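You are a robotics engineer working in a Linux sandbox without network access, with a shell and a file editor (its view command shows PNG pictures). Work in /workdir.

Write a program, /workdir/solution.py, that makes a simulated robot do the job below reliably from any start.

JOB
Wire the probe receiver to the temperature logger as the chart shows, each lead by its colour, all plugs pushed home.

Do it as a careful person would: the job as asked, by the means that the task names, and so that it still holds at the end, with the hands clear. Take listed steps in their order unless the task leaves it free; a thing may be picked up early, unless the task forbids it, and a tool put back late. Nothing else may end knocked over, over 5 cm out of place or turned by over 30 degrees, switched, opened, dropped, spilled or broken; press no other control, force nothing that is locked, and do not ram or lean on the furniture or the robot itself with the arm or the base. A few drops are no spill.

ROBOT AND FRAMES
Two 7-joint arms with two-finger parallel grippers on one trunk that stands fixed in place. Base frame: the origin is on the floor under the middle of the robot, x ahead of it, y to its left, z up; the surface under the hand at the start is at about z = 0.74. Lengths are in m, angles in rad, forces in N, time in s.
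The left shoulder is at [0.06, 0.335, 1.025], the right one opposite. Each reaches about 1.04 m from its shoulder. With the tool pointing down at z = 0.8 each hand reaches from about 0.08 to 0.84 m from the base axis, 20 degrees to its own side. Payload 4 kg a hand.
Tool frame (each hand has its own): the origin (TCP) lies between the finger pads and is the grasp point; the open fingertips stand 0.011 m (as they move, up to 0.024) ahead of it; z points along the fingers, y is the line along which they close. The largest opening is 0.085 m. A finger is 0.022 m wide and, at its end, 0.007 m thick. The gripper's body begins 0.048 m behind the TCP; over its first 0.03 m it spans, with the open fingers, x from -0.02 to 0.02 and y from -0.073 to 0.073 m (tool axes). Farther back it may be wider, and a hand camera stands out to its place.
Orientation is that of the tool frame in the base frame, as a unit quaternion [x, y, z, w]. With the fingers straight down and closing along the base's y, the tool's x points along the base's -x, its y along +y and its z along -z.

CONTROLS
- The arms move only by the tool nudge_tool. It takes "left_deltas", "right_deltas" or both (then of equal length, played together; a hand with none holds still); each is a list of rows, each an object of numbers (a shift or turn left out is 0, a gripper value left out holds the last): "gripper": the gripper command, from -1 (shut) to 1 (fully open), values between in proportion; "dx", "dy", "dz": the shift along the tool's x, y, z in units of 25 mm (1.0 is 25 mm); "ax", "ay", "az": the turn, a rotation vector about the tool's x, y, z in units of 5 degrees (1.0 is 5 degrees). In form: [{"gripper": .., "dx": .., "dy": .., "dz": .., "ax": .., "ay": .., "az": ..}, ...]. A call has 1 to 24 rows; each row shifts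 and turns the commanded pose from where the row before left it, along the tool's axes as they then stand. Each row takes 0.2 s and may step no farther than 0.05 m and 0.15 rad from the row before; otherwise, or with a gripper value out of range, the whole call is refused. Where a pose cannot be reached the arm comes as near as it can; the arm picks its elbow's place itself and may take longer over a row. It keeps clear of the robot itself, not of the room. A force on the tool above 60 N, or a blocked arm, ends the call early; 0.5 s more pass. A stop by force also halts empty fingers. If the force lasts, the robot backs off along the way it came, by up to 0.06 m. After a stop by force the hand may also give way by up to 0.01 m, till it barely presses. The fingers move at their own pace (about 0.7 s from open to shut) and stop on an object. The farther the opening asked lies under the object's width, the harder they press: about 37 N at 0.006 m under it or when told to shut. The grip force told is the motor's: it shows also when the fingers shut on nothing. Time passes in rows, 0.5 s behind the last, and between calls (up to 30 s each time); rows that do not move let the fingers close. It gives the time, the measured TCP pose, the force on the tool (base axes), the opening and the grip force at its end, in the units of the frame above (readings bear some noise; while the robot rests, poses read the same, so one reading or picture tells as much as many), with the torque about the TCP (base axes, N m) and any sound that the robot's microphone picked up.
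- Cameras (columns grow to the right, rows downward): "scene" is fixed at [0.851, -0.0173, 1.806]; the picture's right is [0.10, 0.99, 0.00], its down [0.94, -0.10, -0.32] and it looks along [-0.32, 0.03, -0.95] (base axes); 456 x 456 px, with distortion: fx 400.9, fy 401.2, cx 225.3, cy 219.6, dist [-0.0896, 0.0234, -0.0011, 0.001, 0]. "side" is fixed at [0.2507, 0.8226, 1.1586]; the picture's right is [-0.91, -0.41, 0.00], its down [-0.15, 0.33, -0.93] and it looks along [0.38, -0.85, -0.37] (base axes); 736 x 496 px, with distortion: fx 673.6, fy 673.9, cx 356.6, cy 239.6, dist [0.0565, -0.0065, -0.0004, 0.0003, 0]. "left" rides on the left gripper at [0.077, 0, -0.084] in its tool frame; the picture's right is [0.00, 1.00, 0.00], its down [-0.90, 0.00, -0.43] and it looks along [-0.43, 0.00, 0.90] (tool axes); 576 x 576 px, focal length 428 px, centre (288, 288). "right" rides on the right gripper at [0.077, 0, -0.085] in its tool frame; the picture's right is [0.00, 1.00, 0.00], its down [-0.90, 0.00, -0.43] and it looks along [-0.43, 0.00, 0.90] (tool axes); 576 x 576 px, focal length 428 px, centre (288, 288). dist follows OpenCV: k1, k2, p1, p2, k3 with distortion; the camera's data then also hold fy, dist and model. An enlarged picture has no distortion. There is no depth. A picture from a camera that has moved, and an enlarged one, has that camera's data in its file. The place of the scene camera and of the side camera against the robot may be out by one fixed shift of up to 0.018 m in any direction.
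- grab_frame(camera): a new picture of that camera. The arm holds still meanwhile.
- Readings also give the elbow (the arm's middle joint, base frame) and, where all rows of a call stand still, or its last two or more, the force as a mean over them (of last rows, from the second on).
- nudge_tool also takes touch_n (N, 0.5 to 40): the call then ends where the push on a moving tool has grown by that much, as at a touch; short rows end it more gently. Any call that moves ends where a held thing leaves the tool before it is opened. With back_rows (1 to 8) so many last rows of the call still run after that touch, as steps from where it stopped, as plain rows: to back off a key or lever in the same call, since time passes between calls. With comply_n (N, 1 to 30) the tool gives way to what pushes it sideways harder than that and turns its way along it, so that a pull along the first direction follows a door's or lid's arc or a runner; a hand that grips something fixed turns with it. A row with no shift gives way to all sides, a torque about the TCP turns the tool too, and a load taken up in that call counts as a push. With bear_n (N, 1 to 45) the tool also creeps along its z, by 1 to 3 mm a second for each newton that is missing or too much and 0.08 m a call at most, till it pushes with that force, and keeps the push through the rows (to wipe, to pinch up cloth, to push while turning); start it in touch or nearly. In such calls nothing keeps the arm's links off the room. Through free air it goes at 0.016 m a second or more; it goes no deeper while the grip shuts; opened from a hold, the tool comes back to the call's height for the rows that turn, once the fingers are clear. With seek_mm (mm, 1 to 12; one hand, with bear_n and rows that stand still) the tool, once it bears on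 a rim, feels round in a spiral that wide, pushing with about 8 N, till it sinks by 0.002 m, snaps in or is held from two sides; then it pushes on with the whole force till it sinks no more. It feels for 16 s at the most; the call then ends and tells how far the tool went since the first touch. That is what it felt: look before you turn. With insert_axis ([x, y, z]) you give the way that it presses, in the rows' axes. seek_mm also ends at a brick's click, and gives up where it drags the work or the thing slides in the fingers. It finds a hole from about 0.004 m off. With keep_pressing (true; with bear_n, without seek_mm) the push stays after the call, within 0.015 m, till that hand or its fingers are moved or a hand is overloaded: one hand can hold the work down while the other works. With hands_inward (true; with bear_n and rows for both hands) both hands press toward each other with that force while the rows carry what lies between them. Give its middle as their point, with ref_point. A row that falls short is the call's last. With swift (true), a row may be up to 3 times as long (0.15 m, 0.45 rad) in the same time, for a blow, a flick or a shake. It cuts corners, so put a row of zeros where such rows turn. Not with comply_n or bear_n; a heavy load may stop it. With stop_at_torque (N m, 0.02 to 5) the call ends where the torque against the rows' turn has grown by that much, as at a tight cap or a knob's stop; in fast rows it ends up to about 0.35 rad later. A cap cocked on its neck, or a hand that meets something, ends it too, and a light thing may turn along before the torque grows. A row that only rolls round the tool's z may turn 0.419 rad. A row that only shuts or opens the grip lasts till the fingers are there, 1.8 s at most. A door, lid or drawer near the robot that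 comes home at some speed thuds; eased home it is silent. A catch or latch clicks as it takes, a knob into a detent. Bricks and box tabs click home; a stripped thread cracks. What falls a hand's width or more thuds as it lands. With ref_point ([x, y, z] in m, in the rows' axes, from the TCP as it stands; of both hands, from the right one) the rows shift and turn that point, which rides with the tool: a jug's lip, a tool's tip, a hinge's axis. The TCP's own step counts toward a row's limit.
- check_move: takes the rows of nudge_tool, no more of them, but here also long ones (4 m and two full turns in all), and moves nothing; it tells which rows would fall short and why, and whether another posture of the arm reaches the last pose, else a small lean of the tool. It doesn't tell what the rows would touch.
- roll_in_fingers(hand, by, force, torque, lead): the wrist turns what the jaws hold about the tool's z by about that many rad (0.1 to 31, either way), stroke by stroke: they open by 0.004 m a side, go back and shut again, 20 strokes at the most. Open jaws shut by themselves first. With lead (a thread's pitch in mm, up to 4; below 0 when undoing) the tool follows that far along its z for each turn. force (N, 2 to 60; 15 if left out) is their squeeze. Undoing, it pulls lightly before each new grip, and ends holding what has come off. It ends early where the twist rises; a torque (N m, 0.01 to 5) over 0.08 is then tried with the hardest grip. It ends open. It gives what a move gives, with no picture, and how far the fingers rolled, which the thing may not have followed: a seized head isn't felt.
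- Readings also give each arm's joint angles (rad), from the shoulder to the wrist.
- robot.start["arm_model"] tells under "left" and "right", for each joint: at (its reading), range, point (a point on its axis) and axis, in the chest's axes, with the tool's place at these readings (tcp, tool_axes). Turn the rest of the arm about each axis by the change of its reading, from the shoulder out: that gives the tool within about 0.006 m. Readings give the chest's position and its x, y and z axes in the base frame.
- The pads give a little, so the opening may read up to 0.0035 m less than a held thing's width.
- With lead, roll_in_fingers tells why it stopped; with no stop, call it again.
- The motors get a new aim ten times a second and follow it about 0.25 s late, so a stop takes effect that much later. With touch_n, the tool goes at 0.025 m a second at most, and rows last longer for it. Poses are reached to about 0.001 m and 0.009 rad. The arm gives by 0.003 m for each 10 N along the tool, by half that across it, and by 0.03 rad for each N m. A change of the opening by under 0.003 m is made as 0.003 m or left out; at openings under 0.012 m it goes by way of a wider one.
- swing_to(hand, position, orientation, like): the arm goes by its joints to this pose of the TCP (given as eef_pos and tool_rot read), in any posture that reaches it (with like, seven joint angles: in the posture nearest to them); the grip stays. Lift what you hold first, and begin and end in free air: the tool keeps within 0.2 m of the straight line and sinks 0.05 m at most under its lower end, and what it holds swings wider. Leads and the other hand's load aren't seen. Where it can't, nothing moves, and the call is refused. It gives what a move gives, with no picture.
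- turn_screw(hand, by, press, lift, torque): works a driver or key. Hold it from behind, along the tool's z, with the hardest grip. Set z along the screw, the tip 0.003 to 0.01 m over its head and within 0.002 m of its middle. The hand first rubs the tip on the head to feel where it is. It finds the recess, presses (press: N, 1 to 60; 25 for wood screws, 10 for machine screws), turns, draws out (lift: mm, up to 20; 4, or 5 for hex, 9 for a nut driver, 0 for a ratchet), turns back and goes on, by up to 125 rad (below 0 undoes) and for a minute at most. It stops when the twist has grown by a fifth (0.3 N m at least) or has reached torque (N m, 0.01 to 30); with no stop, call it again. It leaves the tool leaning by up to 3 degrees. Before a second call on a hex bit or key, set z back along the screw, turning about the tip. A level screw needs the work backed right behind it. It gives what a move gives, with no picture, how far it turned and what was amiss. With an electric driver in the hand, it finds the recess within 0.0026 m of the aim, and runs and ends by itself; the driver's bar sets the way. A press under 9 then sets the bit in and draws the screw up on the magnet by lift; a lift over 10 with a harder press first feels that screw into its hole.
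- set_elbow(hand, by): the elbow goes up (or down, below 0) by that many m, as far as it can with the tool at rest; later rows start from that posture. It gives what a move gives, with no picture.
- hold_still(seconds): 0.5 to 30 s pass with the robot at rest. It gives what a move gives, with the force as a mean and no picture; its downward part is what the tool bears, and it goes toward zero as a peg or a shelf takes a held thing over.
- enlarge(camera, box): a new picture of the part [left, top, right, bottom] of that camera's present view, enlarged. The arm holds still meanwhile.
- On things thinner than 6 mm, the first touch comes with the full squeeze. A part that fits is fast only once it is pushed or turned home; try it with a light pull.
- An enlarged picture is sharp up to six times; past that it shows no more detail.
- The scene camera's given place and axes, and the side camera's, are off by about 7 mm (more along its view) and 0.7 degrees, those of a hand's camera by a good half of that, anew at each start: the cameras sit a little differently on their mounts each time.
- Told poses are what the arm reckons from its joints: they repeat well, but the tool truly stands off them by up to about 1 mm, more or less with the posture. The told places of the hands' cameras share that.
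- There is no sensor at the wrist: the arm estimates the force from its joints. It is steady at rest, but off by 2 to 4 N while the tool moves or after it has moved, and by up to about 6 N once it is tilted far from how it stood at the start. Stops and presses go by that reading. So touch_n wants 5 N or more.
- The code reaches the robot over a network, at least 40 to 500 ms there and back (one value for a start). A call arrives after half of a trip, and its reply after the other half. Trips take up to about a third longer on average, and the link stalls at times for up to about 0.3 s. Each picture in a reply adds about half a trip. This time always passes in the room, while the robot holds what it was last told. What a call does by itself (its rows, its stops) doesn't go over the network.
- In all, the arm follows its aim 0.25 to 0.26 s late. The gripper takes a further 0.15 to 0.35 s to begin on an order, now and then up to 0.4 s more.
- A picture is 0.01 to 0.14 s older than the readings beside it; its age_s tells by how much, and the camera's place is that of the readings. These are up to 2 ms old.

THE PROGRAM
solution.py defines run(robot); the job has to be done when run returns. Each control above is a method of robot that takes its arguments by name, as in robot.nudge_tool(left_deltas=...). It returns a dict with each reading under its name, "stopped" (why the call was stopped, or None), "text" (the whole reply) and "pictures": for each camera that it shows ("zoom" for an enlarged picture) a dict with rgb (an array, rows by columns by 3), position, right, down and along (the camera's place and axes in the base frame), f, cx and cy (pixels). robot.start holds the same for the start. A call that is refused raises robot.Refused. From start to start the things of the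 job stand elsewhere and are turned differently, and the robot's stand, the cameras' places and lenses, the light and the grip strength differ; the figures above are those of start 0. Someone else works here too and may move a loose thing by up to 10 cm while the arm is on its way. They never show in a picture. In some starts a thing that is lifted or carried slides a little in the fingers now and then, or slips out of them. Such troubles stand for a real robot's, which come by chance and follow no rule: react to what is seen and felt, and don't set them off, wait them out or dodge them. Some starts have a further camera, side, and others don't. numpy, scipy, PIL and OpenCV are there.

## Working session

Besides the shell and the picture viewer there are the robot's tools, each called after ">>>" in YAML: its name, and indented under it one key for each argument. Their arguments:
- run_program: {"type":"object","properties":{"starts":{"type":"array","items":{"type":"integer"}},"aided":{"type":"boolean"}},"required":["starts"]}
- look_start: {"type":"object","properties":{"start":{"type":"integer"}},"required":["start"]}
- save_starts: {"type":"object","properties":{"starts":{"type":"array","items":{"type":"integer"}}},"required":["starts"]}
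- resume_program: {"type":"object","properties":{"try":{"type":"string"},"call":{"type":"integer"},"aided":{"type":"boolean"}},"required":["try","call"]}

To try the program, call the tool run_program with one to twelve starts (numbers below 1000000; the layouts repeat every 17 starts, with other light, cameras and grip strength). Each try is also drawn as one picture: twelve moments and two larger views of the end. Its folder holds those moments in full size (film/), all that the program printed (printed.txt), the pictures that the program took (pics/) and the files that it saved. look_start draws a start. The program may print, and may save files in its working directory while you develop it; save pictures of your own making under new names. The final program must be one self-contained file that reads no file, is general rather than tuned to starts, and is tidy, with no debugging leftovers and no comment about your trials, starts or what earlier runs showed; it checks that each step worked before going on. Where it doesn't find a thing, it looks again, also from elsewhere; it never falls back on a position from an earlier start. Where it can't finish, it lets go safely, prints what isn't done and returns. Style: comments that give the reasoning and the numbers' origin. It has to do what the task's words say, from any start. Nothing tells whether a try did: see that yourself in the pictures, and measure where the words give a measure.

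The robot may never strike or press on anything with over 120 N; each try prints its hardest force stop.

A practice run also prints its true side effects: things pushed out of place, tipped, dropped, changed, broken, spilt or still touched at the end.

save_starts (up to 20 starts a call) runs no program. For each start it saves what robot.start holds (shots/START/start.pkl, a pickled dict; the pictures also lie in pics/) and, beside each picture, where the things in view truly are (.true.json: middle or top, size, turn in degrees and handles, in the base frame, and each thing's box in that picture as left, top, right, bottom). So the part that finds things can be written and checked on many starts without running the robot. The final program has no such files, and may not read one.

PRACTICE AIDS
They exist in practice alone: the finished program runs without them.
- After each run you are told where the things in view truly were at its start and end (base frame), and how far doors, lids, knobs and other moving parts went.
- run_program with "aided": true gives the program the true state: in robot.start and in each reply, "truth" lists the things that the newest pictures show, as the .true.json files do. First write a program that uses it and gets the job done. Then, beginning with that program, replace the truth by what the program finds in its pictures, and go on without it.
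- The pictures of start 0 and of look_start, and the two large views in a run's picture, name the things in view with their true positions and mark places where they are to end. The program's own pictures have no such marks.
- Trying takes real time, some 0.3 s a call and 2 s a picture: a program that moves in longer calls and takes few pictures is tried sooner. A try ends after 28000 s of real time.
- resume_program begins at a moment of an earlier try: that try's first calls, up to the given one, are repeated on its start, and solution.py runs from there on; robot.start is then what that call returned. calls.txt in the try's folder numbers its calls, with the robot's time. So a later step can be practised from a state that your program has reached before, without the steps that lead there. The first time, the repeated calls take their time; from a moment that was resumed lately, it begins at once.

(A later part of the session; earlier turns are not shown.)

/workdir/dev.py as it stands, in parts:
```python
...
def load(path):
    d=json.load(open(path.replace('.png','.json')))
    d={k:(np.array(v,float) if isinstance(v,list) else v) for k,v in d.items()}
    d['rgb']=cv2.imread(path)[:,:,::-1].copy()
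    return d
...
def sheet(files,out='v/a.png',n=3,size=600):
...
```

```bash
cd /workdir && cat src/b_sockets.py src/e_chart.py; cat dev.py
```

```text
# ---------------------------------------------------------------- sockets

Ring = namedtuple("Ring", "box view pixel place")


def fit_ring(image, centre, radius, sign):
    """Fits a circle to the rim of a socket's ring; None if too little of it is there."""
    angles = np.linspace(0, 2 * np.pi, 48, endpoint=False)
    spokes = np.column_stack([np.cos(angles), np.sin(angles)])
    radii = radius * np.linspace(0.72, 1.28, 29)
    for _ in range(2):
        profile = sample(image, centre + spokes[:, None] * radii[:, None])
        step = sign * (profile[:, :-2] - profile[:, 2:])
        weight = np.maximum(step - 0.5 * step.max(1, keepdims=True), 0) + 1e-9
        rim = centre + spokes * ((weight @ radii[1:-1]) / weight.sum(1))[:, None]
        clear = step.max(1) > 0.3 * np.median(step.max(1))
        good = clear
        for limit in (0.15, 0.08, 0.05):
            if good.sum() < 30:
                return None
            a = np.column_stack([2 * rim, np.ones(len(rim))])
            x, y, c = np.linalg.lstsq(a[good], (rim[good] ** 2).sum(1), rcond=None)[0]
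            centre, found = np.array([x, y]), np.sqrt(c + x * x + y * y)
            good = clear & (abs(np.linalg.norm(rim - centre, axis=1) - found) < limit * radius)
    return (centre, found) if good.sum() >= 32 and abs(found / radius - 1) < 0.14 else None


def find_rings(view, low, high, z):
    """Free sockets in a rectangle: a grey ring, lighter than the logger and darker than the receiver."""
    plan = Plan(low, high, z, 0.0007)
    flat, seen = plan.draw(view)
    image = cv2.GaussianBlur(grey(flat), (0, 0), 0.7)
    radius = RING_RADIUS / plan.step
    half = int(1.25 * radius)
    r = np.hypot(*np.mgrid[-half:half + 1, -half:half + 1]) / radius
    inside = cv2.erode(seen.astype(np.uint8), np.ones((2 * half + 1,) * 2, np.uint8))[half:-half, half:-half]
    rings = []
    for box, sign, around in (("logger", 1, 0.3), ("receiver", -1, 1.9)):
        template = np.where(r < 0.22, 0.3, np.where(r < 1, 1.0, around)).astype(np.float32)
        score = cv2.matchTemplate(image, cv2.GaussianBlur(template, (0, 0), 1.0), cv2.TM_CCOEFF_NORMED)
        for peak in peaks(score * inside, 0.55, int(2 * radius))[:20]:
            ring = fit_ring(image, peak + float(half), radius, sign)
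            if ring is None:
                continue
            patch = cv2.getRectSubPix(image, (2 * half + 1,) * 2, tuple(ring[0]))
            face, rim = np.median(patch[(r > 0.45) & (r < 0.8)]), np.median(patch[(r > 1.1) & (r < 1.25)])
            if sign * (face - rim) > 0.15 * max(face, rim) and abs(patch[r < 0.25] / face - 1).max() > 0.07:
                place = plan.place(ring[0])
                rings.append(Ring(box, view, view.project(place), place))
    return rings


class Row:
    """A box's row of sockets, counted from the robot's left; `yaw` points across it, away from the robot."""

    def __init__(self, x, y, z, yaw):
        self.centre, self.yaw = np.array([x, y, z]), yaw
        self.ahead, self.left = heading(yaw), heading(yaw + 90)
        self.sockets = self.centre + PITCH * ((SOCKETS - 1) / 2 - np.arange(SOCKETS))[:, None] * self.left

    def nearest(self, place):
        gaps = np.linalg.norm(self.sockets[:, :2] - place[:2], axis=1)
        return int(gaps.argmin()), gaps.min()


def whole_row(rings):
    """The row through the most rings, provided that both its end sockets are among them."""
    best, most = None, SOCKETS - 2
    for a in rings:
        for b in rings:
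            span = a.place - b.place
            if span[1] > 0 and abs(np.linalg.norm(span) - PITCH * (SOCKETS - 1)) < 0.4 * PITCH:
                row = Row(*(a.place + b.place) / 2, azimuth(span) - 90)
                count = len({k for k, gap in (row.nearest(ring.place) for ring in rings) if gap < 0.008})
                if count > most:
                    best, most = row, count
    return best


def adjust(rings, rows, cameras):
    """Fits the rows and the cameras' mounting errors to all sightings of the rings; gives the new rows."""
    rings = [(ring, *rows[ring.box].nearest(ring.place)) for ring in rings]
    rings = [(ring, k) for ring, k, gap in rings if gap < 0.4 * PITCH]
    views = {ring.view for ring, _ in rings}
    count = 6 * len(cameras)

    def apply(x):
        for camera, mount in zip(cameras, x[:count].reshape(-1, 6)):
            camera.mount = mount.copy()
        for view in views:
            view.correct()
        return {box: Row(*values) for box, values in zip(rows, x[count:].reshape(-1, 4))}

    def misses(x):
        fitted = apply(x)
        pixels = [ring.view.project(fitted[ring.box].sockets[k]) - ring.pixel for ring, k in rings]
        # A ring is placed to half a pixel; a mount is off by about 4 mm and 0.4 degrees.
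        return np.r_[np.ravel(pixels) / 0.5, x[:count] / np.tile([0.004] * 3 + [0.007] * 3, len(cameras))]

    first = np.concatenate([camera.mount for camera in cameras] + [[*r.centre, r.yaw] for r in rows.values()])
    return apply(least_squares(misses, first, loss="soft_l1", x_scale="jac").x)


# ---------------------------------------------------------------- the chart

def glyph(cell):
    """The dark mark in the middle of a cell, stretched to a standard size and normalised; None if there is none."""
    paper, ink = np.percentile(cell, [80, 3])
    if ink > 0.75 * paper:
        return None
    darkness = np.clip((paper - cell) / (paper - ink), 0, 1).astype(np.float32)
    count, _, stats, centres = cv2.connectedComponentsWithStats((darkness > 0.5).astype(np.uint8))
    off_centre = np.linalg.norm(centres / cell.shape[::-1] - 0.5, axis=1)
    left, top, width, height, _ = stats[1 + np.argmax((stats[:, 4] * np.exp(-(off_centre / 0.25) ** 2))[1:])]
    mark = cv2.resize(darkness[top:top + height, left:left + width], (16, 20), interpolation=cv2.INTER_AREA)
    mark = cv2.GaussianBlur(mark, (0, 0), 0.8)
    return (mark - mark.mean()).ravel() / (np.linalg.norm(mark - mark.mean()) + 1e-6)


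def socket_labels(view, row, box):
    """The mark beside each socket: dark letters behind the receiver's, light digits before the logger's."""
    step, marks = 0.0005, []
    for socket in row.sockets:
        corner = socket + (0.038 if box == "receiver" else -0.010) * row.ahead + 0.016 * row.left
        cell = grey(view.flatten(corner, -step * row.left, -step * row.ahead, (64, 56))[0])
        marks.append(glyph(cell if box == "receiver" else cell.max() + cell.min() - cell))
    return marks


def chart_icons(image):
    """{colour: (left icon, right icon)}: the pairs of coloured plugs that stand in two columns on paper."""
    pairs = []
    for colour in HUES:
        blobs = cv2.morphologyEx((likeness(image, colour) > 0.5).astype(np.uint8), cv2.MORPH_OPEN, np.ones((11, 11)))
        _, _, stats, centres = cv2.connectedComponentsWithStats(blobs)
        centres = [c for c, s in zip(centres[1:], stats[1:]) if s[4] < 1200]
        pairs += [(colour, np.array([a, b])) for a in centres for b in centres
                  if 100 < b[0] - a[0] < 220 and abs(b[1] - a[1]) < 0.25 * (b[0] - a[0])]
    groups = [{colour: other for colour, other in pairs if abs(other - pair)[:, 0].max() < 25} for _, pair in pairs]
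    return max(groups, key=len, default={})


def chart_lines(view, receiver):
    """[(colour, letter, digit)] for the chart's lines. The white line is any line without a coloured icon."""
    # Near enough to size the icons: the chart leans back by 30 degrees, 0.15 m behind the receiver's sockets.
    rise = np.array([np.sin(np.pi / 6), 0, np.cos(np.pi / 6)])
    corner = np.array([receiver.centre[0] + 0.15, receiver.centre[1] + 0.35, TABLE_Z]) + 0.4 * rise
    image = view.flatten(corner, np.array([0, -0.001, 0]), -0.001 * rise, (700, 460))[0]
    icons = chart_icons(image)
    if len(icons) < len(HUES):
        return []
    heights = np.array([pair[:, 1].mean() for pair in icons.values()])
    gaps = np.diff(np.sort(heights))
    lines = np.r_[0, np.cumsum(np.rint(gaps / np.median(gaps)))][heights.argsort().argsort()].astype(int)
    # Redrawn with lines 60 px apart and the icons at 200 and 500, the letters stand at 128 and the digits at 578.
    grid = np.array([[(200, 120 + 60 * k), (500, 120 + 60 * k)] for k in lines], float)
    warp = cv2.findHomography(np.reshape(list(icons.values()), (-1, 2)), grid.reshape(-1, 2))[0]
    page = cv2.warpPerspective(grey(image), warp, (700, 240 + 60 * lines.max()))
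    names = dict(zip(lines, icons))
    blank = [k for k in range(lines.max()) if k not in names] or [-1, lines.max() + 1]
    return [(names.get(k, "white"), *(glyph(page[88 + 60 * k:152 + 60 * k, x - 32:x + 32]) for x in (128, 578)))
            for k in [*names, *blank]]


def read_chart(lines, labels):
    """{colour: {box: socket}} by matching the chart's marks with the boxes' labels; None if it is not clear."""
    colours = sorted({line[0] for line in lines})
    if len(colours) != SOCKETS:
        return None
    wiring = {colour: {} for colour in colours}
    for column, box in enumerate(("receiver", "logger"), 1):
        match = np.zeros((SOCKETS, SOCKETS))
        for line in lines:
            for marks in labels[box]:
                found = [0 if mark is None or line[column] is None else mark @ line[column] for mark in marks]
                k = colours.index(line[0])
                match[k] = np.maximum(match[k], found)
        # One hidden mark does no harm: it gets the socket that is left over.
        _, sockets = linear_sum_assignment(-match)
        clear = (match.argmax(1) == sockets) & (match.max(1) > 0.75)
        if clear.sum() < SOCKETS - 1:
            return None
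        for colour, socket in zip(colours, sockets):
            wiring[colour][box] = int(socket)
    return wiring
import json,cv2,numpy as np,pickle,glob
def load(path):
    d=json.load(open(path.replace('.png','.json')))
    d={k:(np.array(v,float) if isinstance(v,list) else v) for k,v in d.items()}
    d['rgb']=cv2.imread(path)[:,:,::-1].copy()
    return d
def ray(p,u,v):
    d=p['right']*(u-p['cx'])/p['f']+p['down']*(v-p['cy'])/p['f']+p['along']
    return d/np.linalg.norm(d)
def tri(obs):
    A=np.zeros((3,3));b=np.zeros(3)
    for p,u,v in obs:
        d=ray(p,u,v);M=np.eye(3)-np.outer(d,d);A+=M;b+=M@p['position']
    return np.linalg.solve(A,b)
def onz(p,u,v,z):
    d=ray(p,u,v);return p['position']+d*(z-p['position'][2])/d[2]
def sheet(files,out='v/a.png',n=3,size=600):
    ims=[]
    for f in files:
        im=cv2.imread(f) if isinstance(f,str) else f
        h,w=im.shape[:2];s=size/max(h,w)
        im=cv2.resize(im,None,fx=s,fy=s,interpolation=cv2.INTER_AREA if s<1 else cv2.INTER_CUBIC)
        c=np.zeros((size,size,3),np.uint8);c[:im.shape[0],:im.shape[1]]=im[:size,:size]
        if isinstance(f,str): cv2.putText(c,f.split('/')[-1][:-4],(5,18),0,0.55,(0,255,255),1,cv2.LINE_AA)
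        ims.append(c)
    while len(ims)%n: ims.append(ims[0]*0)
    cv2.imwrite(out,np.vstack([np.hstack(ims[i:i+n]) for i in range(0,len(ims),n)]))
def srcs(*names):
    import os
    return ''.join(open('src/'+f).read() for f in sorted(os.listdir('src')) if f[0] in names)
def overlay(view,plug,outline,half=0.04,size=400):
    c=view.project(plug.centre);r=half*view.K[0,0]/np.linalg.norm(plug.centre-view.position);s=size/2/r
    M=np.array([[s,0,size/2-s*c[0]],[0,s,size/2-s*c[1]]])
    im=cv2.warpAffine(np.ascontiguousarray(view.rgb[:,:,::-1]),M,(size,size),flags=cv2.INTER_CUBIC).clip(0,255)
    im=(255*(im/255)**0.7).astype(np.uint8)
    P,N,part=outline(plug.axes.T@(view.position-plug.centre))
    for p,k in zip(view.project(plug.centre+P@plug.axes.T),part):
        q=M@np.r_[p,1];cv2.circle(im,tuple((q*16).astype(int)),20,dict(side=(0,255,0),end=(255,255,0),tip=(0,0,255),boot=(0,255,255),pin=(255,0,255))[k],-1,cv2.LINE_AA,4)
    cv2.putText(im,'%.2f'%plug.score,(4,16),0,0.5,(0,255,255),1,cv2.LINE_AA)
    return im
def cams(run,Camera):
    import re
    t=open(f'runs/{run}/trace.txt').read();m=eval(re.search(r'MOUNT (.*)',t).group(1));C={}
    for h,x in zip(('left','right'),m):
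        C[h]=Camera(load(f'runs/{run}/pics/000_{h}.png'));C[h].mount=np.array(x)
    return C
```

```bash
cd /workdir && cat runs/012_start0/calls.txt | cut -c1-170 | sed -n 55,85p; ls runs; cat solution.py | head -5; grep -n "def run" solution.py
```

```text
55 106.9 s nudge_tool
56 112.3 s nudge_tool
57 112.4 s grab_frame
58 112.8 s enlarge
59 114.7 s nudge_tool
60 114.8 s enlarge
61 116.6 s nudge_tool
62 118.4 s nudge_tool
63 118.5 s enlarge
64 119.9 s nudge_tool
65 120.0 s enlarge
66 122.6 s nudge_tool
67 126.5 s nudge_tool
68 126.6 s enlarge
69 126.9 s enlarge
70 129.8 s nudge_tool
71 129.8 s grab_frame
72 134.7 s nudge_tool
73 134.7 s enlarge
74 134.9 s grab_frame
75 146.9 s nudge_tool
76 146.9 s enlarge
77 148.7 s nudge_tool
78 149.9 s nudge_tool
79 151.8 s nudge_tool
80 152.8 s nudge_tool
81 152.9 s grab_frame
82 153.0 s grab_frame
83 156.2 s nudge_tool
84 156.3 s grab_frame
85 161.6 s nudge_tool
002_start0
003_start0
004_start0
005_start0
006_start0
007_start0
008_start0
009_start0
009_start1
009_start12
009_start15
009_start2
009_start3
009_start5
009_start9
012_start0
from collections import namedtuple

import cv2
import numpy as np
from scipy.linalg import block_diag
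624:def run(robot):
```

View /workdir/start0/pics/000_scene.png

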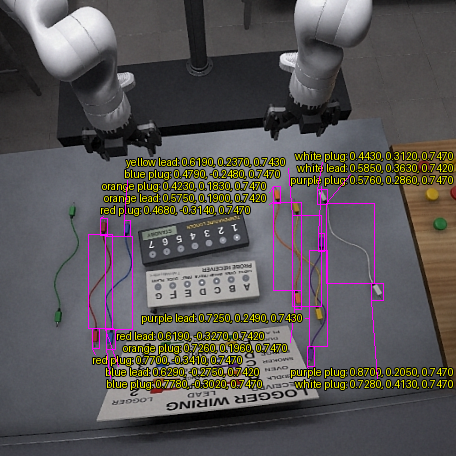

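>>> resume_program:
  try: "012_start0"
  call: 73
  aided: true

```text
start 0: the program ran to its end; ended at 158 s after 22 calls; force stops 0; side effects: probe box was pushed out of place; green lead a is still touched; green lead b is still touched; green lead is still touched; picture: runs/013_start0/film.png
truly, at the start (base frame, m): red lead middle [0.619, -0.327, 0.742]; red plug middle [0.77, -0.341, 0.747], turned -95.0 degrees; red plug middle [0.468, -0.314, 0.747], turned -95.0 degrees; orange lead middle [0.575, 0.19, 0.742]; orange plug middle [0.726, 0.196, 0.747], turned -88.0 degrees; orange plug middle [0.423, 0.183, 0.747], turned -88.0 degrees; purple lead middle [0.725, 0.249, 0.743]; purple plug middle [0.87, 0.205, 0.747], turned -108.0 degrees; purple plug middle [0.576, 0.286, 0.747], turned -102.0 degrees; blue lead middle [0.629, -0.275, 0.742]; blue plug middle [0.778, -0.302, 0.747], turned -100.0 degrees; blue plug middle [0.479, -0.248, 0.747], turned -100.0 degrees; white lead middle [0.585, 0.363, 0.742]; white plug middle [0.728, 0.413, 0.747], turned -71.0 degrees; white plug middle [0.443, 0.312, 0.747], turned -71.0 degrees; yellow lead middle [0.619, 0.237, 0.743]
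truly, at the end (base frame, m): red lead middle [0.619, -0.327, 0.742]; red plug middle [0.77, -0.341, 0.747], turned -95.0 degrees; red plug middle [0.468, -0.314, 0.747], turned -95.0 degrees; orange lead middle [0.575, 0.19, 0.742]; orange plug middle [0.726, 0.196, 0.747], turned -88.0 degrees; orange plug middle [0.423, 0.183, 0.747], turned -88.0 degrees; purple lead middle [0.725, 0.249, 0.743]; purple plug middle [0.87, 0.205, 0.747], turned -108.0 degrees; purple plug middle [0.576, 0.286, 0.747], turned -102.0 degrees; blue lead middle [0.629, -0.275, 0.742]; blue plug middle [0.778, -0.302, 0.747], turned -100.0 degrees; blue plug middle [0.479, -0.248, 0.747], turned -100.0 degrees; white lead middle [0.585, 0.363, 0.742]; white plug middle [0.728, 0.413, 0.747], turned -71.0 degrees; white plug middle [0.443, 0.312, 0.747], turned -71.0 degrees; yellow lead middle [0.619, 0.237, 0.743]
```

```bash
cd /workdir && cut -c1-230 runs/013_start0/trace.txt; cat runs/013_start0/printed.txt; ls runs/013_start0/pics | tail -12
```

```text
   t 136.3 left [ 0.6603 -0.1559  0.8071] [ 0.1 -0.1 -3. ] F [0.8, -0.3, -2.8] w 0.014 q [ 0.35  1.19 -0.14  0.94 -0.85  0.88 -1.43] elb 1.182 
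   t 137.7 left [ 0.6612 -0.156   0.8087] [ 1.  -0.2 -4.4] F [2.4, -0.9, -9.0] w 0.014 q [ 0.35  1.19 -0.14  0.94 -0.85  0.88 -1.43] elb 1.1829 
   t 139.1 left [ 0.6608 -0.1557  0.8111] [ 0.6  0.1 -5. ] F [2.9, 0.3, -9.2] w 0.014 q [ 0.36  1.18 -0.13  0.94 -0.85  0.88 -1.44] elb 1.1849 
   t 140.5 left [ 0.6604 -0.1557  0.8124] [ 0.2  0.1 -6.7] F [2.5, 0.8, -9.4] w 0.014 q [ 0.36  1.18 -0.13  0.94 -0.85  0.88 -1.44] elb 1.1861 
   t 142.1 left [ 0.6598 -0.1553  0.8145] [-0.4  0.5 -7.6] F [3.4, 0.3, -10.0] w 0.014 q [ 0.36  1.18 -0.13  0.94 -0.85  0.89 -1.44] elb 1.187 
   t 143.4 left [ 0.6596 -0.1552  0.8164] [-0.6  0.6 -8.7] F [3.4, 0.3, -10.3] w 0.014 q [ 0.36  1.17 -0.13  0.94 -0.85  0.89 -1.44] elb 1.1888 
   t 144.8 left [ 0.6599 -0.1549  0.8184] [-0.3  0.9 -9.7] F [2.8, 0.9, -10.2] w 0.014 q [ 0.36  1.17 -0.13  0.94 -0.85  0.89 -1.45] elb 1.19 
   t 146.2 left [ 0.6587 -0.1552  0.8196] [ -1.5   0.6 -11.5] F [3.0, 1.2, -11.3] w 0.014 q [ 0.36  1.17 -0.13  0.94 -0.85  0.9  -1.45] elb 1.191 
   t 147.6 left [ 0.6591 -0.1547  0.8208] [ -1.1   1.1 -13.3] F [3.6, -0.2, -11.3] w 0.014 q [ 0.35  1.17 -0.13  0.94 -0.85  0.9  -1.45] elb 1.1912 
   t 148.9 left [ 0.6585 -0.1544  0.822 ] [ -1.7   1.4 -15.1] F [3.1, 0.0, -11.2] w 0.014 q [ 0.35  1.16 -0.13  0.94 -0.85  0.9  -1.46] elb 1.1922 
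   t 150.6 right [ 0.5554 -0.1362  0.8553] [0.7 0.2 0.1] F [-0.1, -1.3, -0.4] w 0.014 q [ 0.29  0.63 -0.35  2.25  2.33  0.67  0.5 ] elb 1.3671 
   t 153.5 right [ 0.4497 -0.1006  0.8498] [-0.3 -0.6 -0.2] F [1.3, -0.4, 0.0] w 0.014 q [ 0.39  0.53 -0.44  2.03  0.94  0.62  1.43] elb 1.389 
   t 153.5 left [0.5215 0.015  0.8794] [ 1.5 -5.  -0.6] F [4.7, -5.9, -5.6] w 0.0144 q [ 0.11  0.71 -0.19  1.7  -0.87  0.78 -1.16] elb 1.3442 
   t 155.0 right [ 0.4502 -0.1202  0.7843] [ 0.2 -0.2 -0.7] F [-0.9, -0.4, 1.0] w 0.014 q [ 0.49  0.65 -0.25  2.12  1.24  0.43  1.14] elb 1.362 
   t 155.0 left [0.5025 0.0252 0.8752] [ 2.5  5.2 -4.8] F [8.4, 0.3, -11.4] w 0.0148 q [ 0.1   0.67 -0.2   1.8  -0.9   0.7  -1.12] elb 1.3561 
   t 157.6 right [ 0.4747 -0.1201  0.7851] [-25.3  -0.1   0.1] F [0.7, -0.3, 0.6] w 0.014 q [ 0.42  0.67 -0.29  2.05  1.17  0.46  1.26] elb 1.3551 ["stopped in row 10 (right hand): the force on the tool changed by as much as was a
100_right.json
100_right.png
108_left.json
108_left.png
109_right.json
109_right.png
113_scene.json
113_scene.png
116_scene.json
116_scene.png
117_right.json
117_right.png
```

View /workdir/runs/013_start0/film.png

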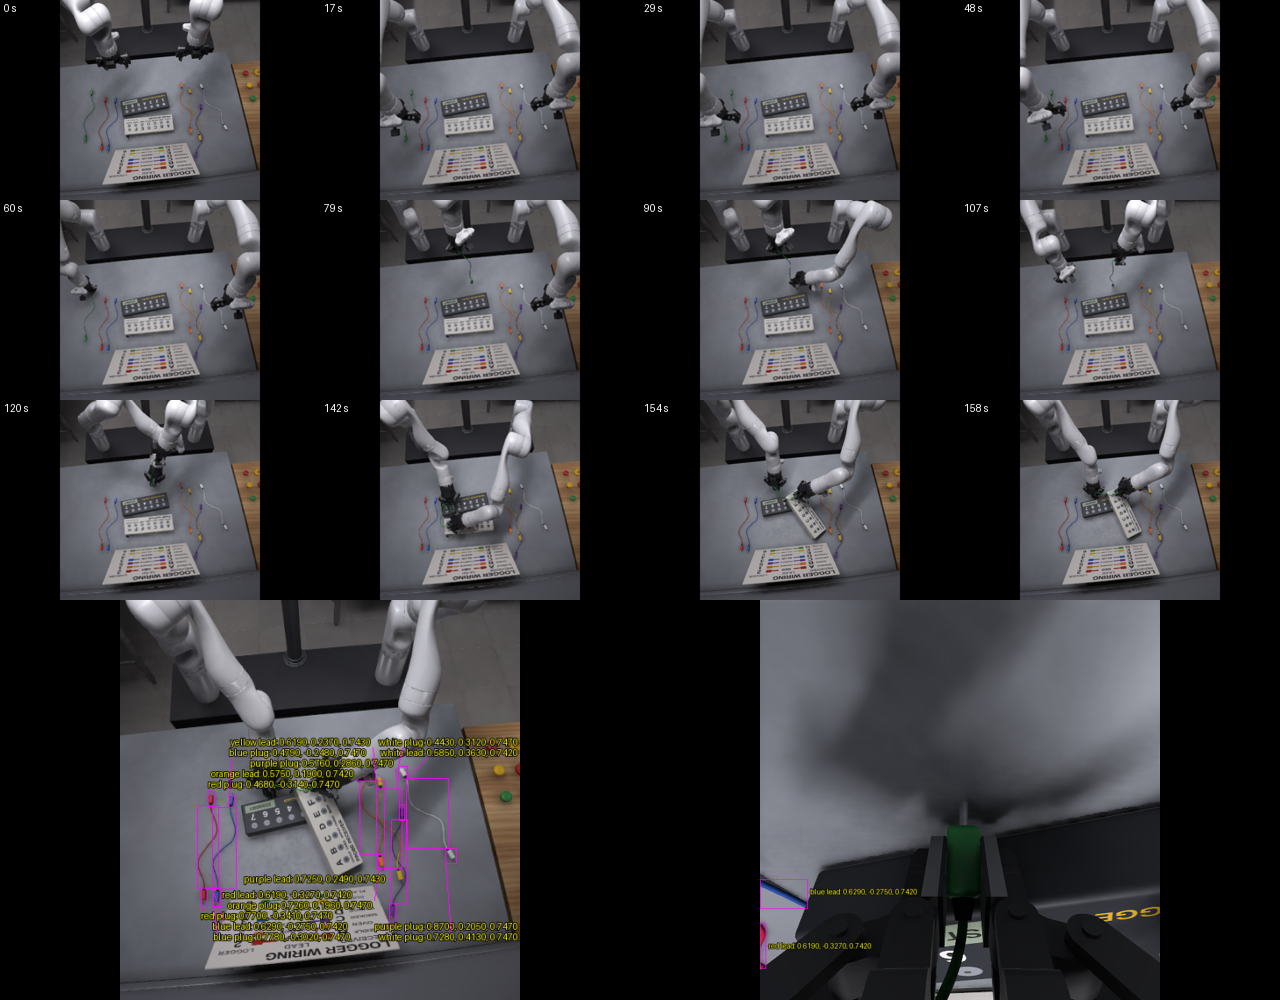

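```bash
cd /workdir && sed -n 1,200p runs/012_start0/trace.txt | cut -c1-260 | grep -v "^LYING" | sed -n 20,110p; python -c "
import cv2,glob
for f in sorted(glob.glob('runs/012_start0/pics/*zoom.png'))[:3]: print(f, cv2.imread(f).shape)
import pickle
s=pickle.load(open('shots/0/start.pkl','rb'))
print([j['range'] for j in s['arm_model']['left']['joints']] if 'joints' in s['arm_model']['left'] else s['arm_model']['left'])
"
```

```text
   t 55.4 right [ 0.4106 -0.4023  0.8474] [-0.6  1.4  0.5] F [0.9, 0.1, 0.7] w 0.0454 q [-0.16  0.42  0.08  2.09 -0.06  0.64  0.17] elb 1.41 
CLOSE green [ 0.4117 -0.4037  0.7451] [-0.993   0.1151  0.0277] tilt 91.6 roll 35 score 0.79 None
   t 56.5 right [ 0.4107 -0.4017  0.795 ] [-1.  2.  1.] F [0.0, 0.8, 1.2] w 0.0284 q [-0.16  0.54  0.06  2.13 -0.08  0.48  0.17] elb 1.385 
   t 58.3 right [ 0.4107 -0.402   0.7696] [-1.   1.7  0.6] F [0.9, -0.5, 1.2] w 0.0281 q [-0.18  0.61  0.05  2.15 -0.09  0.39  0.18] elb 1.37 
   t 60.5 right [ 0.41   -0.4017  0.7694]  F [1.4, -0.6, 0.8] w 0.014 q [-0.18  0.61  0.05  2.15 -0.09  0.39  0.18] elb 1.37 
   t 64.0 right [ 0.4099 -0.4035  1.1121] [-1.8  0.2  1.7] F [0.7, -0.5, 0.2] w 0.014 q [-0.13  0.1   0.1   1.53 -0.02  1.51  0.11] elb 1.443 
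   t 69.4 right [ 0.3611 -0.071   1.1129] [-0.2  0.5  2.5] F [0.4, -1.4, 1.2] w 0.014 q [ 0.43  0.22 -0.36  1.41  0.08  1.52 -0.09] elb 1.436 
   t 70.2 right [ 0.3587 -0.0517  1.1127] [-0.3  0.3  2.3] F [0.2, -0.8, -0.4] w 0.014 q [ 0.47  0.25 -0.37  1.38  0.09  1.53 -0.14] elb 1.433 
   t 71.8 right [ 0.3591 -0.0517  1.0431] [0.1 0.3 2.7] F [0.2, -1.1, 1.1] w 0.014 q [ 0.46  0.27 -0.37  1.57  0.1   1.31 -0.16] elb 1.431 
   t 73.4 right [ 0.3588 -0.0521  1.0632] [-0.2 -0.1  2.8] F [0.1, -1.5, -0.4] w 0.014 q [ 0.46  0.26 -0.37  1.52  0.09  1.38 -0.15] elb 1.4318 
   t 78.8 right [ 0.3588 -0.052   1.0991] [-0.2  0.   3.7] F [-0.6, 0.0, -0.6] w 0.014 q [ 0.47  0.25 -0.37  1.42  0.09  1.49 -0.14] elb 1.4329 
   t 82.1 left [0.4309 0.062  0.8821] [ 0.4 -1.7  0.3] F [2.5, -0.6, -1.1] w 0.0853 q [ 0.2   0.57 -0.12  1.82 -0.62  0.88 -1.09] elb 1.379 
GUESS green [ 0.3931 -0.0176  0.7831] [ 0.1143 -0.0662 -0.9912] tilt 7.6 roll 58 score 0.98 None
   t 84.5 left [0.37   0.0491 0.8744] [ 1.8 -1.5  0.8] F [1.2, -1.0, -0.9] w 0.0853 q [ 0.2   0.38 -0.35  2.3  -1.23  0.22 -1.26] elb 1.4169 
HANG green [ 0.3964 -0.0093  0.7898] [ 0.087  -0.1248 -0.9884] tilt 8.7 roll 61 score 0.78 None
   hang miss [-0.0008  0.0073  0.0037] exit [ 0.7642  0.6445 -0.0252]
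   t 87.1 left [0.4228 0.0548 0.8242] [ 1.7 -1.6  0.7] F [2.6, -0.9, 0.3] w 0.0403 q [-0.09  0.83 -0.38  1.86 -0.72  0.78 -0.6 ] elb 1.31 
   t 88.9 left [ 0.4013 -0.0026  0.8041] [ 1.7 -3.   0.6] F [2.2, 0.1, 1.0] w 0.0403 q [ 0.01  0.88 -0.43  1.88 -0.81  0.64 -0.6 ] elb 1.294 
BEFORE green [ 0.3964 -0.0093  0.7898] [ 0.087  -0.1248 -0.9884] tilt 8.7 roll 61 score 0.78 None
   t 90.4 left [ 0.4011 -0.0012  0.804 ]  F [1.7, 0.0, 1.0] w 0.014 q [ 0.01  0.88 -0.43  1.88 -0.81  0.64 -0.6 ] elb 1.2941 
HELD left green [ 0.3977 -0.0108  0.7904] [ 0.1334 -0.057  -0.9894] tilt 8.3 roll 62 score 0.76 None
   in tool [ 0.0023 -0.0002  0.0169] angle 44.7 width 0.014
   t 94.0 right [ 0.3993 -0.1298  0.779 ] [-0.7  0.2 -1. ] F [0.4, 0.2, 0.1] w 0.014 q [ 0.39  0.64 -0.2   2.02  0.24  0.5  -0.06] elb 1.363 
   t 94.0 left [0.4001 0.0307 0.8198] [ 0.1  0.7 -0.2] F [2.4, -0.3, -1.1] w 0.014 q [-0.13  0.77 -0.58  2.16 -1.26  0.3  -0.62] elb 1.3301 
   t 95.2 right [ 0.3988 -0.1297  0.7796]  F [0.5, -0.1, -0.1] w 0.0349 q [ 0.39  0.64 -0.2   2.02  0.24  0.5  -0.06] elb 1.3641 
   t 96.8 right [ 0.3994 -0.2499  0.9102] [-0.6  0.1  0.2] F [-0.5, 1.2, 0.5] w 0.0349 q [-0.02  0.29 -0.3   2.02  0.1   0.84  0.35] elb 1.4278 
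   t 99.2 left [0.401  0.0345 0.9949] [ 0.3  2.8 -0.1] F [0.5, 0.2, -0.3] w 0.014 q [ 0.64  0.28  0.1   1.74 -0.3   1.   -1.97] elb 1.429 
   t 99.9 left [0.4008 0.0341 0.995 ] [ 0.1  2.4 -0. ] F [0.8, 0.1, -0.1] w 0.014 q [ 0.64  0.28  0.1   1.74 -0.3   1.   -1.97] elb 1.4288 
   t 101.5 left [0.4006 0.0339 1.0148] [-0.1  2.2 -0.2] F [0.6, 0.6, 0.5] w 0.014 q [ 0.64  0.26  0.1   1.7  -0.29  1.06 -1.99] elb 1.4308 
   t 106.9 left [0.4007 0.0336 1.05  ] [ 0.   1.9 -0. ] F [0.2, 0.0, 0.4] w 0.014 q [ 0.64  0.23  0.1   1.61 -0.27  1.16 -2.02] elb 1.434 
   t 112.3 right [ 0.3151 -0.0501  0.8811] [-1.2  0.4 -0.7] F [-0.1, -1.3, 1.2] w 0.0853 q [ 0.6   0.33 -0.62  2.4   1.47  0.56  1.01] elb 1.424 
GUESS green [ 0.4256 -0.0024  0.7915] [-0.2768 -0.0972 -0.956 ] tilt 17.1 roll 69 score 0.96 None
   t 114.7 right [0.3562 0.0228 0.8822] [-1.2  0.3  0.2] F [1.0, -0.4, 1.5] w 0.0853 q [ 0.84  0.63 -0.55  1.83  0.98  1.09  0.85] elb 1.3673 
HANG green [ 0.4238 -0.003   0.7928] [-0.2344 -0.0902 -0.9679] tilt 14.5 roll 77 score 0.87 None
   hang miss [0.0174 0.0128 0.0111] exit [-0.0054 -0.495   0.8689]
   t 116.6 right [0.3637 0.0286 0.8283] [-1.8  0.2 -0.4] F [-0.4, 0.0, 0.9] w 0.0407 q [ 0.85  0.77 -0.53  1.78  1.03  1.09  0.99] elb 1.3281 
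   t 118.4 right [0.4177 0.0006 0.8082] [-1.   0.1 -0.5] F [-0.7, 0.4, 0.4] w 0.0407 q [ 0.74  0.8  -0.49  1.79  1.1   1.    1.04] elb 1.3201 
BEFORE green [ 0.4238 -0.003   0.7928] [-0.2344 -0.0902 -0.9679] tilt 14.5 roll 77 score 0.87 None
   t 119.9 right [0.4175 0.0007 0.8082]  F [-0.7, 0.4, 0.3] w 0.014 q [ 0.74  0.8  -0.49  1.8   1.1   1.    1.04] elb 1.3201 
HELD right green [ 0.4252 -0.0028  0.7911] [-0.3135 -0.0631 -0.9475] tilt 18.7 roll 80 score 0.69 None
   in tool [0.0007 0.0007 0.0191] angle 45.0 width 0.014
   t 122.6 left [0.4604 0.0621 0.91  ] [0.4 2.1 0. ] F [2.4, -0.2, 0.1] w 0.014 q [-0.06  0.57 -0.25  1.96 -1.01  0.78 -0.92] elb 1.3799 
   t 122.6 right [ 0.3791 -0.0603  0.9098] [-0.9 -0.3 -0.2] F [0.1, 0.3, -0.8] w 0.014 q [ 0.82  0.4  -0.45  2.38  1.63  0.85  0.6 ] elb 1.414 
   t 126.5 left [ 0.6603 -0.1512  0.9037] [0.5 1.8 0.4] F [2.2, 0.1, 1.7] w 0.014 q [ 0.39  1.04 -0.07  0.91 -0.8   1.   -1.6 ] elb 1.238 
   t 126.5 right [ 0.555  -0.1357  0.9032] [-0.2  1.5 -0.3] F [0.7, -1.5, -0.5] w 0.014 q [ 0.34  0.47 -0.27  2.21  2.13  0.5   0.69] elb 1.4001 
HELD left green [ 0.6595 -0.1617  0.8899] [ 0.0099 -0.0039 -0.9999] tilt 0.6 roll 3 score 0.74 None
   in tool [ 0.0022 -0.0008  0.0172] angle 44.7 width 0.014
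HELD right green [ 0.5678 -0.1336  0.8888] [-0.0082  0.0003 -1.    ] tilt 0.5 roll 8 score 0.69 None
   in tool [0.0009 0.0008 0.0193] angle 45.3 width 0.014
   t 129.8 left [ 0.6607 -0.1525  0.8257] [0.4 0.2 0.2] F [2.1, -0.9, 0.8] w 0.014 q [ 0.37  1.15 -0.1   0.94 -0.83  0.89 -1.48] elb 1.1991 
   t 129.8 right [ 0.555  -0.1366  0.8253] [-0.1  0.7 -0.4] F [-0.2, -0.1, 0.3] w 0.014 q [ 0.28  0.72 -0.36  2.26  2.41  0.76  0.43] elb 1.3421 
   t 134.7 left [ 0.6602 -0.1558  0.807 ]  F [0.6, 1.2, 3.1] w 0.014 q [ 0.35  1.19 -0.14  0.94 -0.86  0.87 -1.42] elb 1.182 ['the left tool went since the first touch: [-0.0007, -0.0031, -0.015]', 'heard: snap', 'stopped in row 3 (left hand): it sank and bear
   went [ -0.5  -3.3 -18.7] [-1.8512  0.1331 -0.3181]
HELD left green [ 0.6594 -0.1658  0.7951] [ 0.0194 -0.012  -0.9997] tilt 1.3 roll 3 score 0.74 None
   in tool [ 0.0018 -0.0007  0.0154] angle 46.1 width 0.014
   SEAT [  0.1288  -2.8732 -14.5661]
   t 146.9 right [ 0.5562 -0.1366  0.8061]  F [-1.6, -1.7, 1.4] w 0.014 q [ 0.29  0.83 -0.38  2.29  2.49  0.94  0.34] elb 1.3111 ['the right tool went since the first touch: [0.0012, 0.0004, -0.0114]', 'heard: snap', 'stopped in row 3 (right hand): it sank and
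   went [  1.5  -0.2 -19.1] [ 0.1171 -3.3842 -0.1517]
HELD right green [ 0.5687 -0.1346  0.7946] [-0.2101 -0.0402 -0.9769] tilt 12.4 roll 6 score 0.62 None
   in tool [0.0002 0.0007 0.017 ] angle 60.9 width 0.014
   SEAT [ -5.2413  -0.6733 -14.1855]
   t 148.7 left [ 0.6602 -0.1558  0.8068]  F [2.6, -0.4, 0.4] w 0.0256 q [ 0.35  1.19 -0.14  0.94 -0.86  0.87 -1.42] elb 1.1818 
   t 149.9 right [ 0.5572 -0.1369  0.8062]  F [-0.3, -1.3, 0.0] w 0.0256 q [ 0.29  0.83 -0.38  2.29  2.49  0.94  0.35] elb 1.311 
   t 151.8 left [ 0.6611 -0.1267  0.8341] [ 0.7 -0.  -0.3] F [2.3, -1.6, -0.3] w 0.0256 q [ 0.31  1.12 -0.14  1.   -0.85  0.91 -1.41] elb 1.2081 
   t 151.8 right [ 0.5272 -0.1387  0.8312] [ 0.9  1.  -1.3] F [0.6, -1.4, 0.7] w 0.0256 q [ 0.31  0.74 -0.4   2.37  2.42  0.95  0.34] elb 1.337 
   t 152.8 left [ 0.6607 -0.0762  0.8809] [-0.2 -0.5 -1.5] F [2.8, -1.2, -1.4] w 0.0256 q [ 0.23  1.02 -0.14  1.08 -0.83  0.98 -1.39] elb 1.2471 
   t 152.8 right [ 0.4739 -0.1448  0.8777] [-0.2  0.3 -1.1] F [1.5, -0.2, 0.4] w 0.0256 q [ 0.37  0.56 -0.46  2.49  2.27  0.91  0.35] elb 1.3841 
   t 156.2 left [0.5515 0.2503 0.9992] [ 1.5  0.3 -0.8] F [0.2, 0.3, -0.3] w 0.0256 q [ 0.15  0.5   0.16  1.37 -0.26  1.32 -1.33] elb 1.3951 
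   t 156.2 right [ 0.4507 -0.1991  0.9994] [ 0.7  0.9 -0.6] F [1.0, -0.4, 1.2] w 0.0256 q [ 0.03  0.36 -0.58  1.65  0.38  1.25  1.2 ] elb 1.4191 
===== yellow
   t 161.6 left [0.673  0.3105 1.0467] [ 2.2  0.5 -2.1] F [-0.4, 1.4, 0.4] w 0.0853 q [-0.    0.63 -0.07  0.98  0.05  1.36 -0.05] elb 1.365 
   t 161.6 right [ 0.6715 -0.309   1.0468] [ 0.7  1.  -2. ] F [0.0, 0.1, 0.7] w 0.085 q [-0.02  0.63 -0.11  0.99  0.08  1.36 -0.08] elb 1.365 
   t 164.7 left [0.4705 0.2298 0.8471] [ 0.8 -1.3  0.3] F [0.4, 0.7, 0.4] w 0.0454 q [ 0.2   0.52 -0.06  1.88  0.05  0.73 -0.38] elb 1.389 
CLOSE yellow [0.4701 0.2312 0.7466] [-0.9985 -0.0541  0.0027] tilt 90.2 roll 0 score 0.91 None
   t 166.0 left [0.4705 0.23   0.7943] [ 0.4 -1.2  0.3] F [0.1, 0.5, 0.2] w 0.0284 q [ 0.19  0.63 -0.06  1.92  0.07  0.59 -0.36] elb 1.365 
   t 167.7 left [0.4707 0.2307 0.7688] [ 0.6 -0.5 -0.2] F [-0.5, 1.0, -0.2] w 0.0284 q [ 0.2   0.69 -0.05  1.93  0.07  0.52 -0.36] elb 1.35 
   t 169.1 left [0.4707 0.2306 0.7691]  F [-0.5, 0.8, 0.0] w 0.014 q [ 0.2   0.69 -0.06  1.93  0.07  0.52 -0.36] elb 1.3508 
   t 172.7 left [0.4699 0.2296 1.1074] [-0.2 -1.6 -0.4] F [0.1, 0.8, 0.0] w 0.014 q [ 0.18  0.26 -0.08  1.35  0.02  1.53 -0.31] elb 1.4311 
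   t 176.9 left [0.3612 0.0085 1.1064] [-0.5 -3.1 -1.4] F [0.6, 0.7, -0.8] w 0.014 q [ 0.58  0.33 -0.36  1.29  0.12  1.55 -0.22] elb 1.424 
   t 178.5 left [0.3628 0.0126 1.0374] [ 1.1  1.  -0.4] F [0.3, -0.4, -0.3] w 0.014 q [ 0.55  0.35 -0.36  1.49  0.12  1.32 -0.22] elb 1.421 
   t 180.1 left [0.3624 0.0121 1.0581] [0.7 0.5 0.3] F [0.4, 0.3, -0.9] w 0.014 q [ 0.56  0.34 -0.36  1.44  0.12  1.39 -0.22] elb 1.423 
   t 185.4 left [0.3623 0.0121 1.094 ] [0.6 0.5 1.2] F [0.4, -0.3, 0.1] w 0.014 q [ 0.56  0.32 -0.36  1.34  0.11  1.5  -0.21] elb 1.4239 
   t 193.9 right [ 0.3165 -0.0501  0.8811] [ 0.2  0.4 -0.7] F [-0.3, -1.0, -0.3] w 0.085 q [-1.23 -0.48 -1.99  2.38 -1.12  0.18 -2.63] elb 1.3961 
GUESS yellow [ 0.4089 -0.0256  0.7765] [ 0.1158  0.0772 -0.9903] tilt 8.0 roll 65 score 0.84 None
   t 195.5 right [ 0.3206 -0.0411  0.879 ] [-20.1 -40.3  12. ] F [0.4, -0.1, -0.8] w 0.085 q [-1.12 -0.66 -1.8   2.31 -1.11  0.37 -2.81] elb 1.352 ["right hand out of reach, approached as far as the arm can: row 2 (row 2: the arm would meet the robot's body; s
runs/012_start0/pics/037_zoom.png (576, 576, 3)
runs/012_start0/pics/052_zoom.png (576, 576, 3)
runs/012_start0/pics/055_zoom.png (576, 576, 3)
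{'at': [-0.03875, 0.21834, -0.51871, 1.53641, 0.10961, 1.41546, 2.65534], 'range': [[-3.05433, 3.05433], [-2.19911, 2.19911], [-3.05433, 3.05433], [0.03491, 2.53073], [-3.05433, 3.05433], [-2.04204, 2.04204], [-3.05433, 3.05433]], 'point': [[0.06, 0.33, -0.1284], [0.0598, 0.3354, 0.0], [0.1051, 0.3435, 0.2054], [0.1478, 0.3396, 0.4115], [0.3269, 0.2377, 0.3799], [0.4193, 0.1886, 0.3636], [0.4193, 0.1885, 0.1961]], 'axis': [[0.0, 0.0, -1.0], [-0.0387, 0.9993, 0.0], [0.2165, 0.0084, 0.9763], [0.45, 0.8865, -0.1074], [0.8733, -0.462, -0.1545], [0.4677, 0.8839, 0.0006], [0.0005, 0.0005, -1.0]], 'slides': [False, False, False, False, False, False, False], 'tcp': [0.4194, 0.1886, 0.0541], 'tool_axes': [[-1.0, 0.0005, -0.0005], [0.0005, 1.0, 0.0005], [0.0005, 0.0005, -1.0]]}
```

```bash
cd /workdir && python -c "
from dev import *
sheet([f'shots/{k}/pics/000_scene.png' for k in range(1,17)],n=4,size=400)
" 2>&1 || ls shots/1 shots/1/pics
```

```text
(no output)
```

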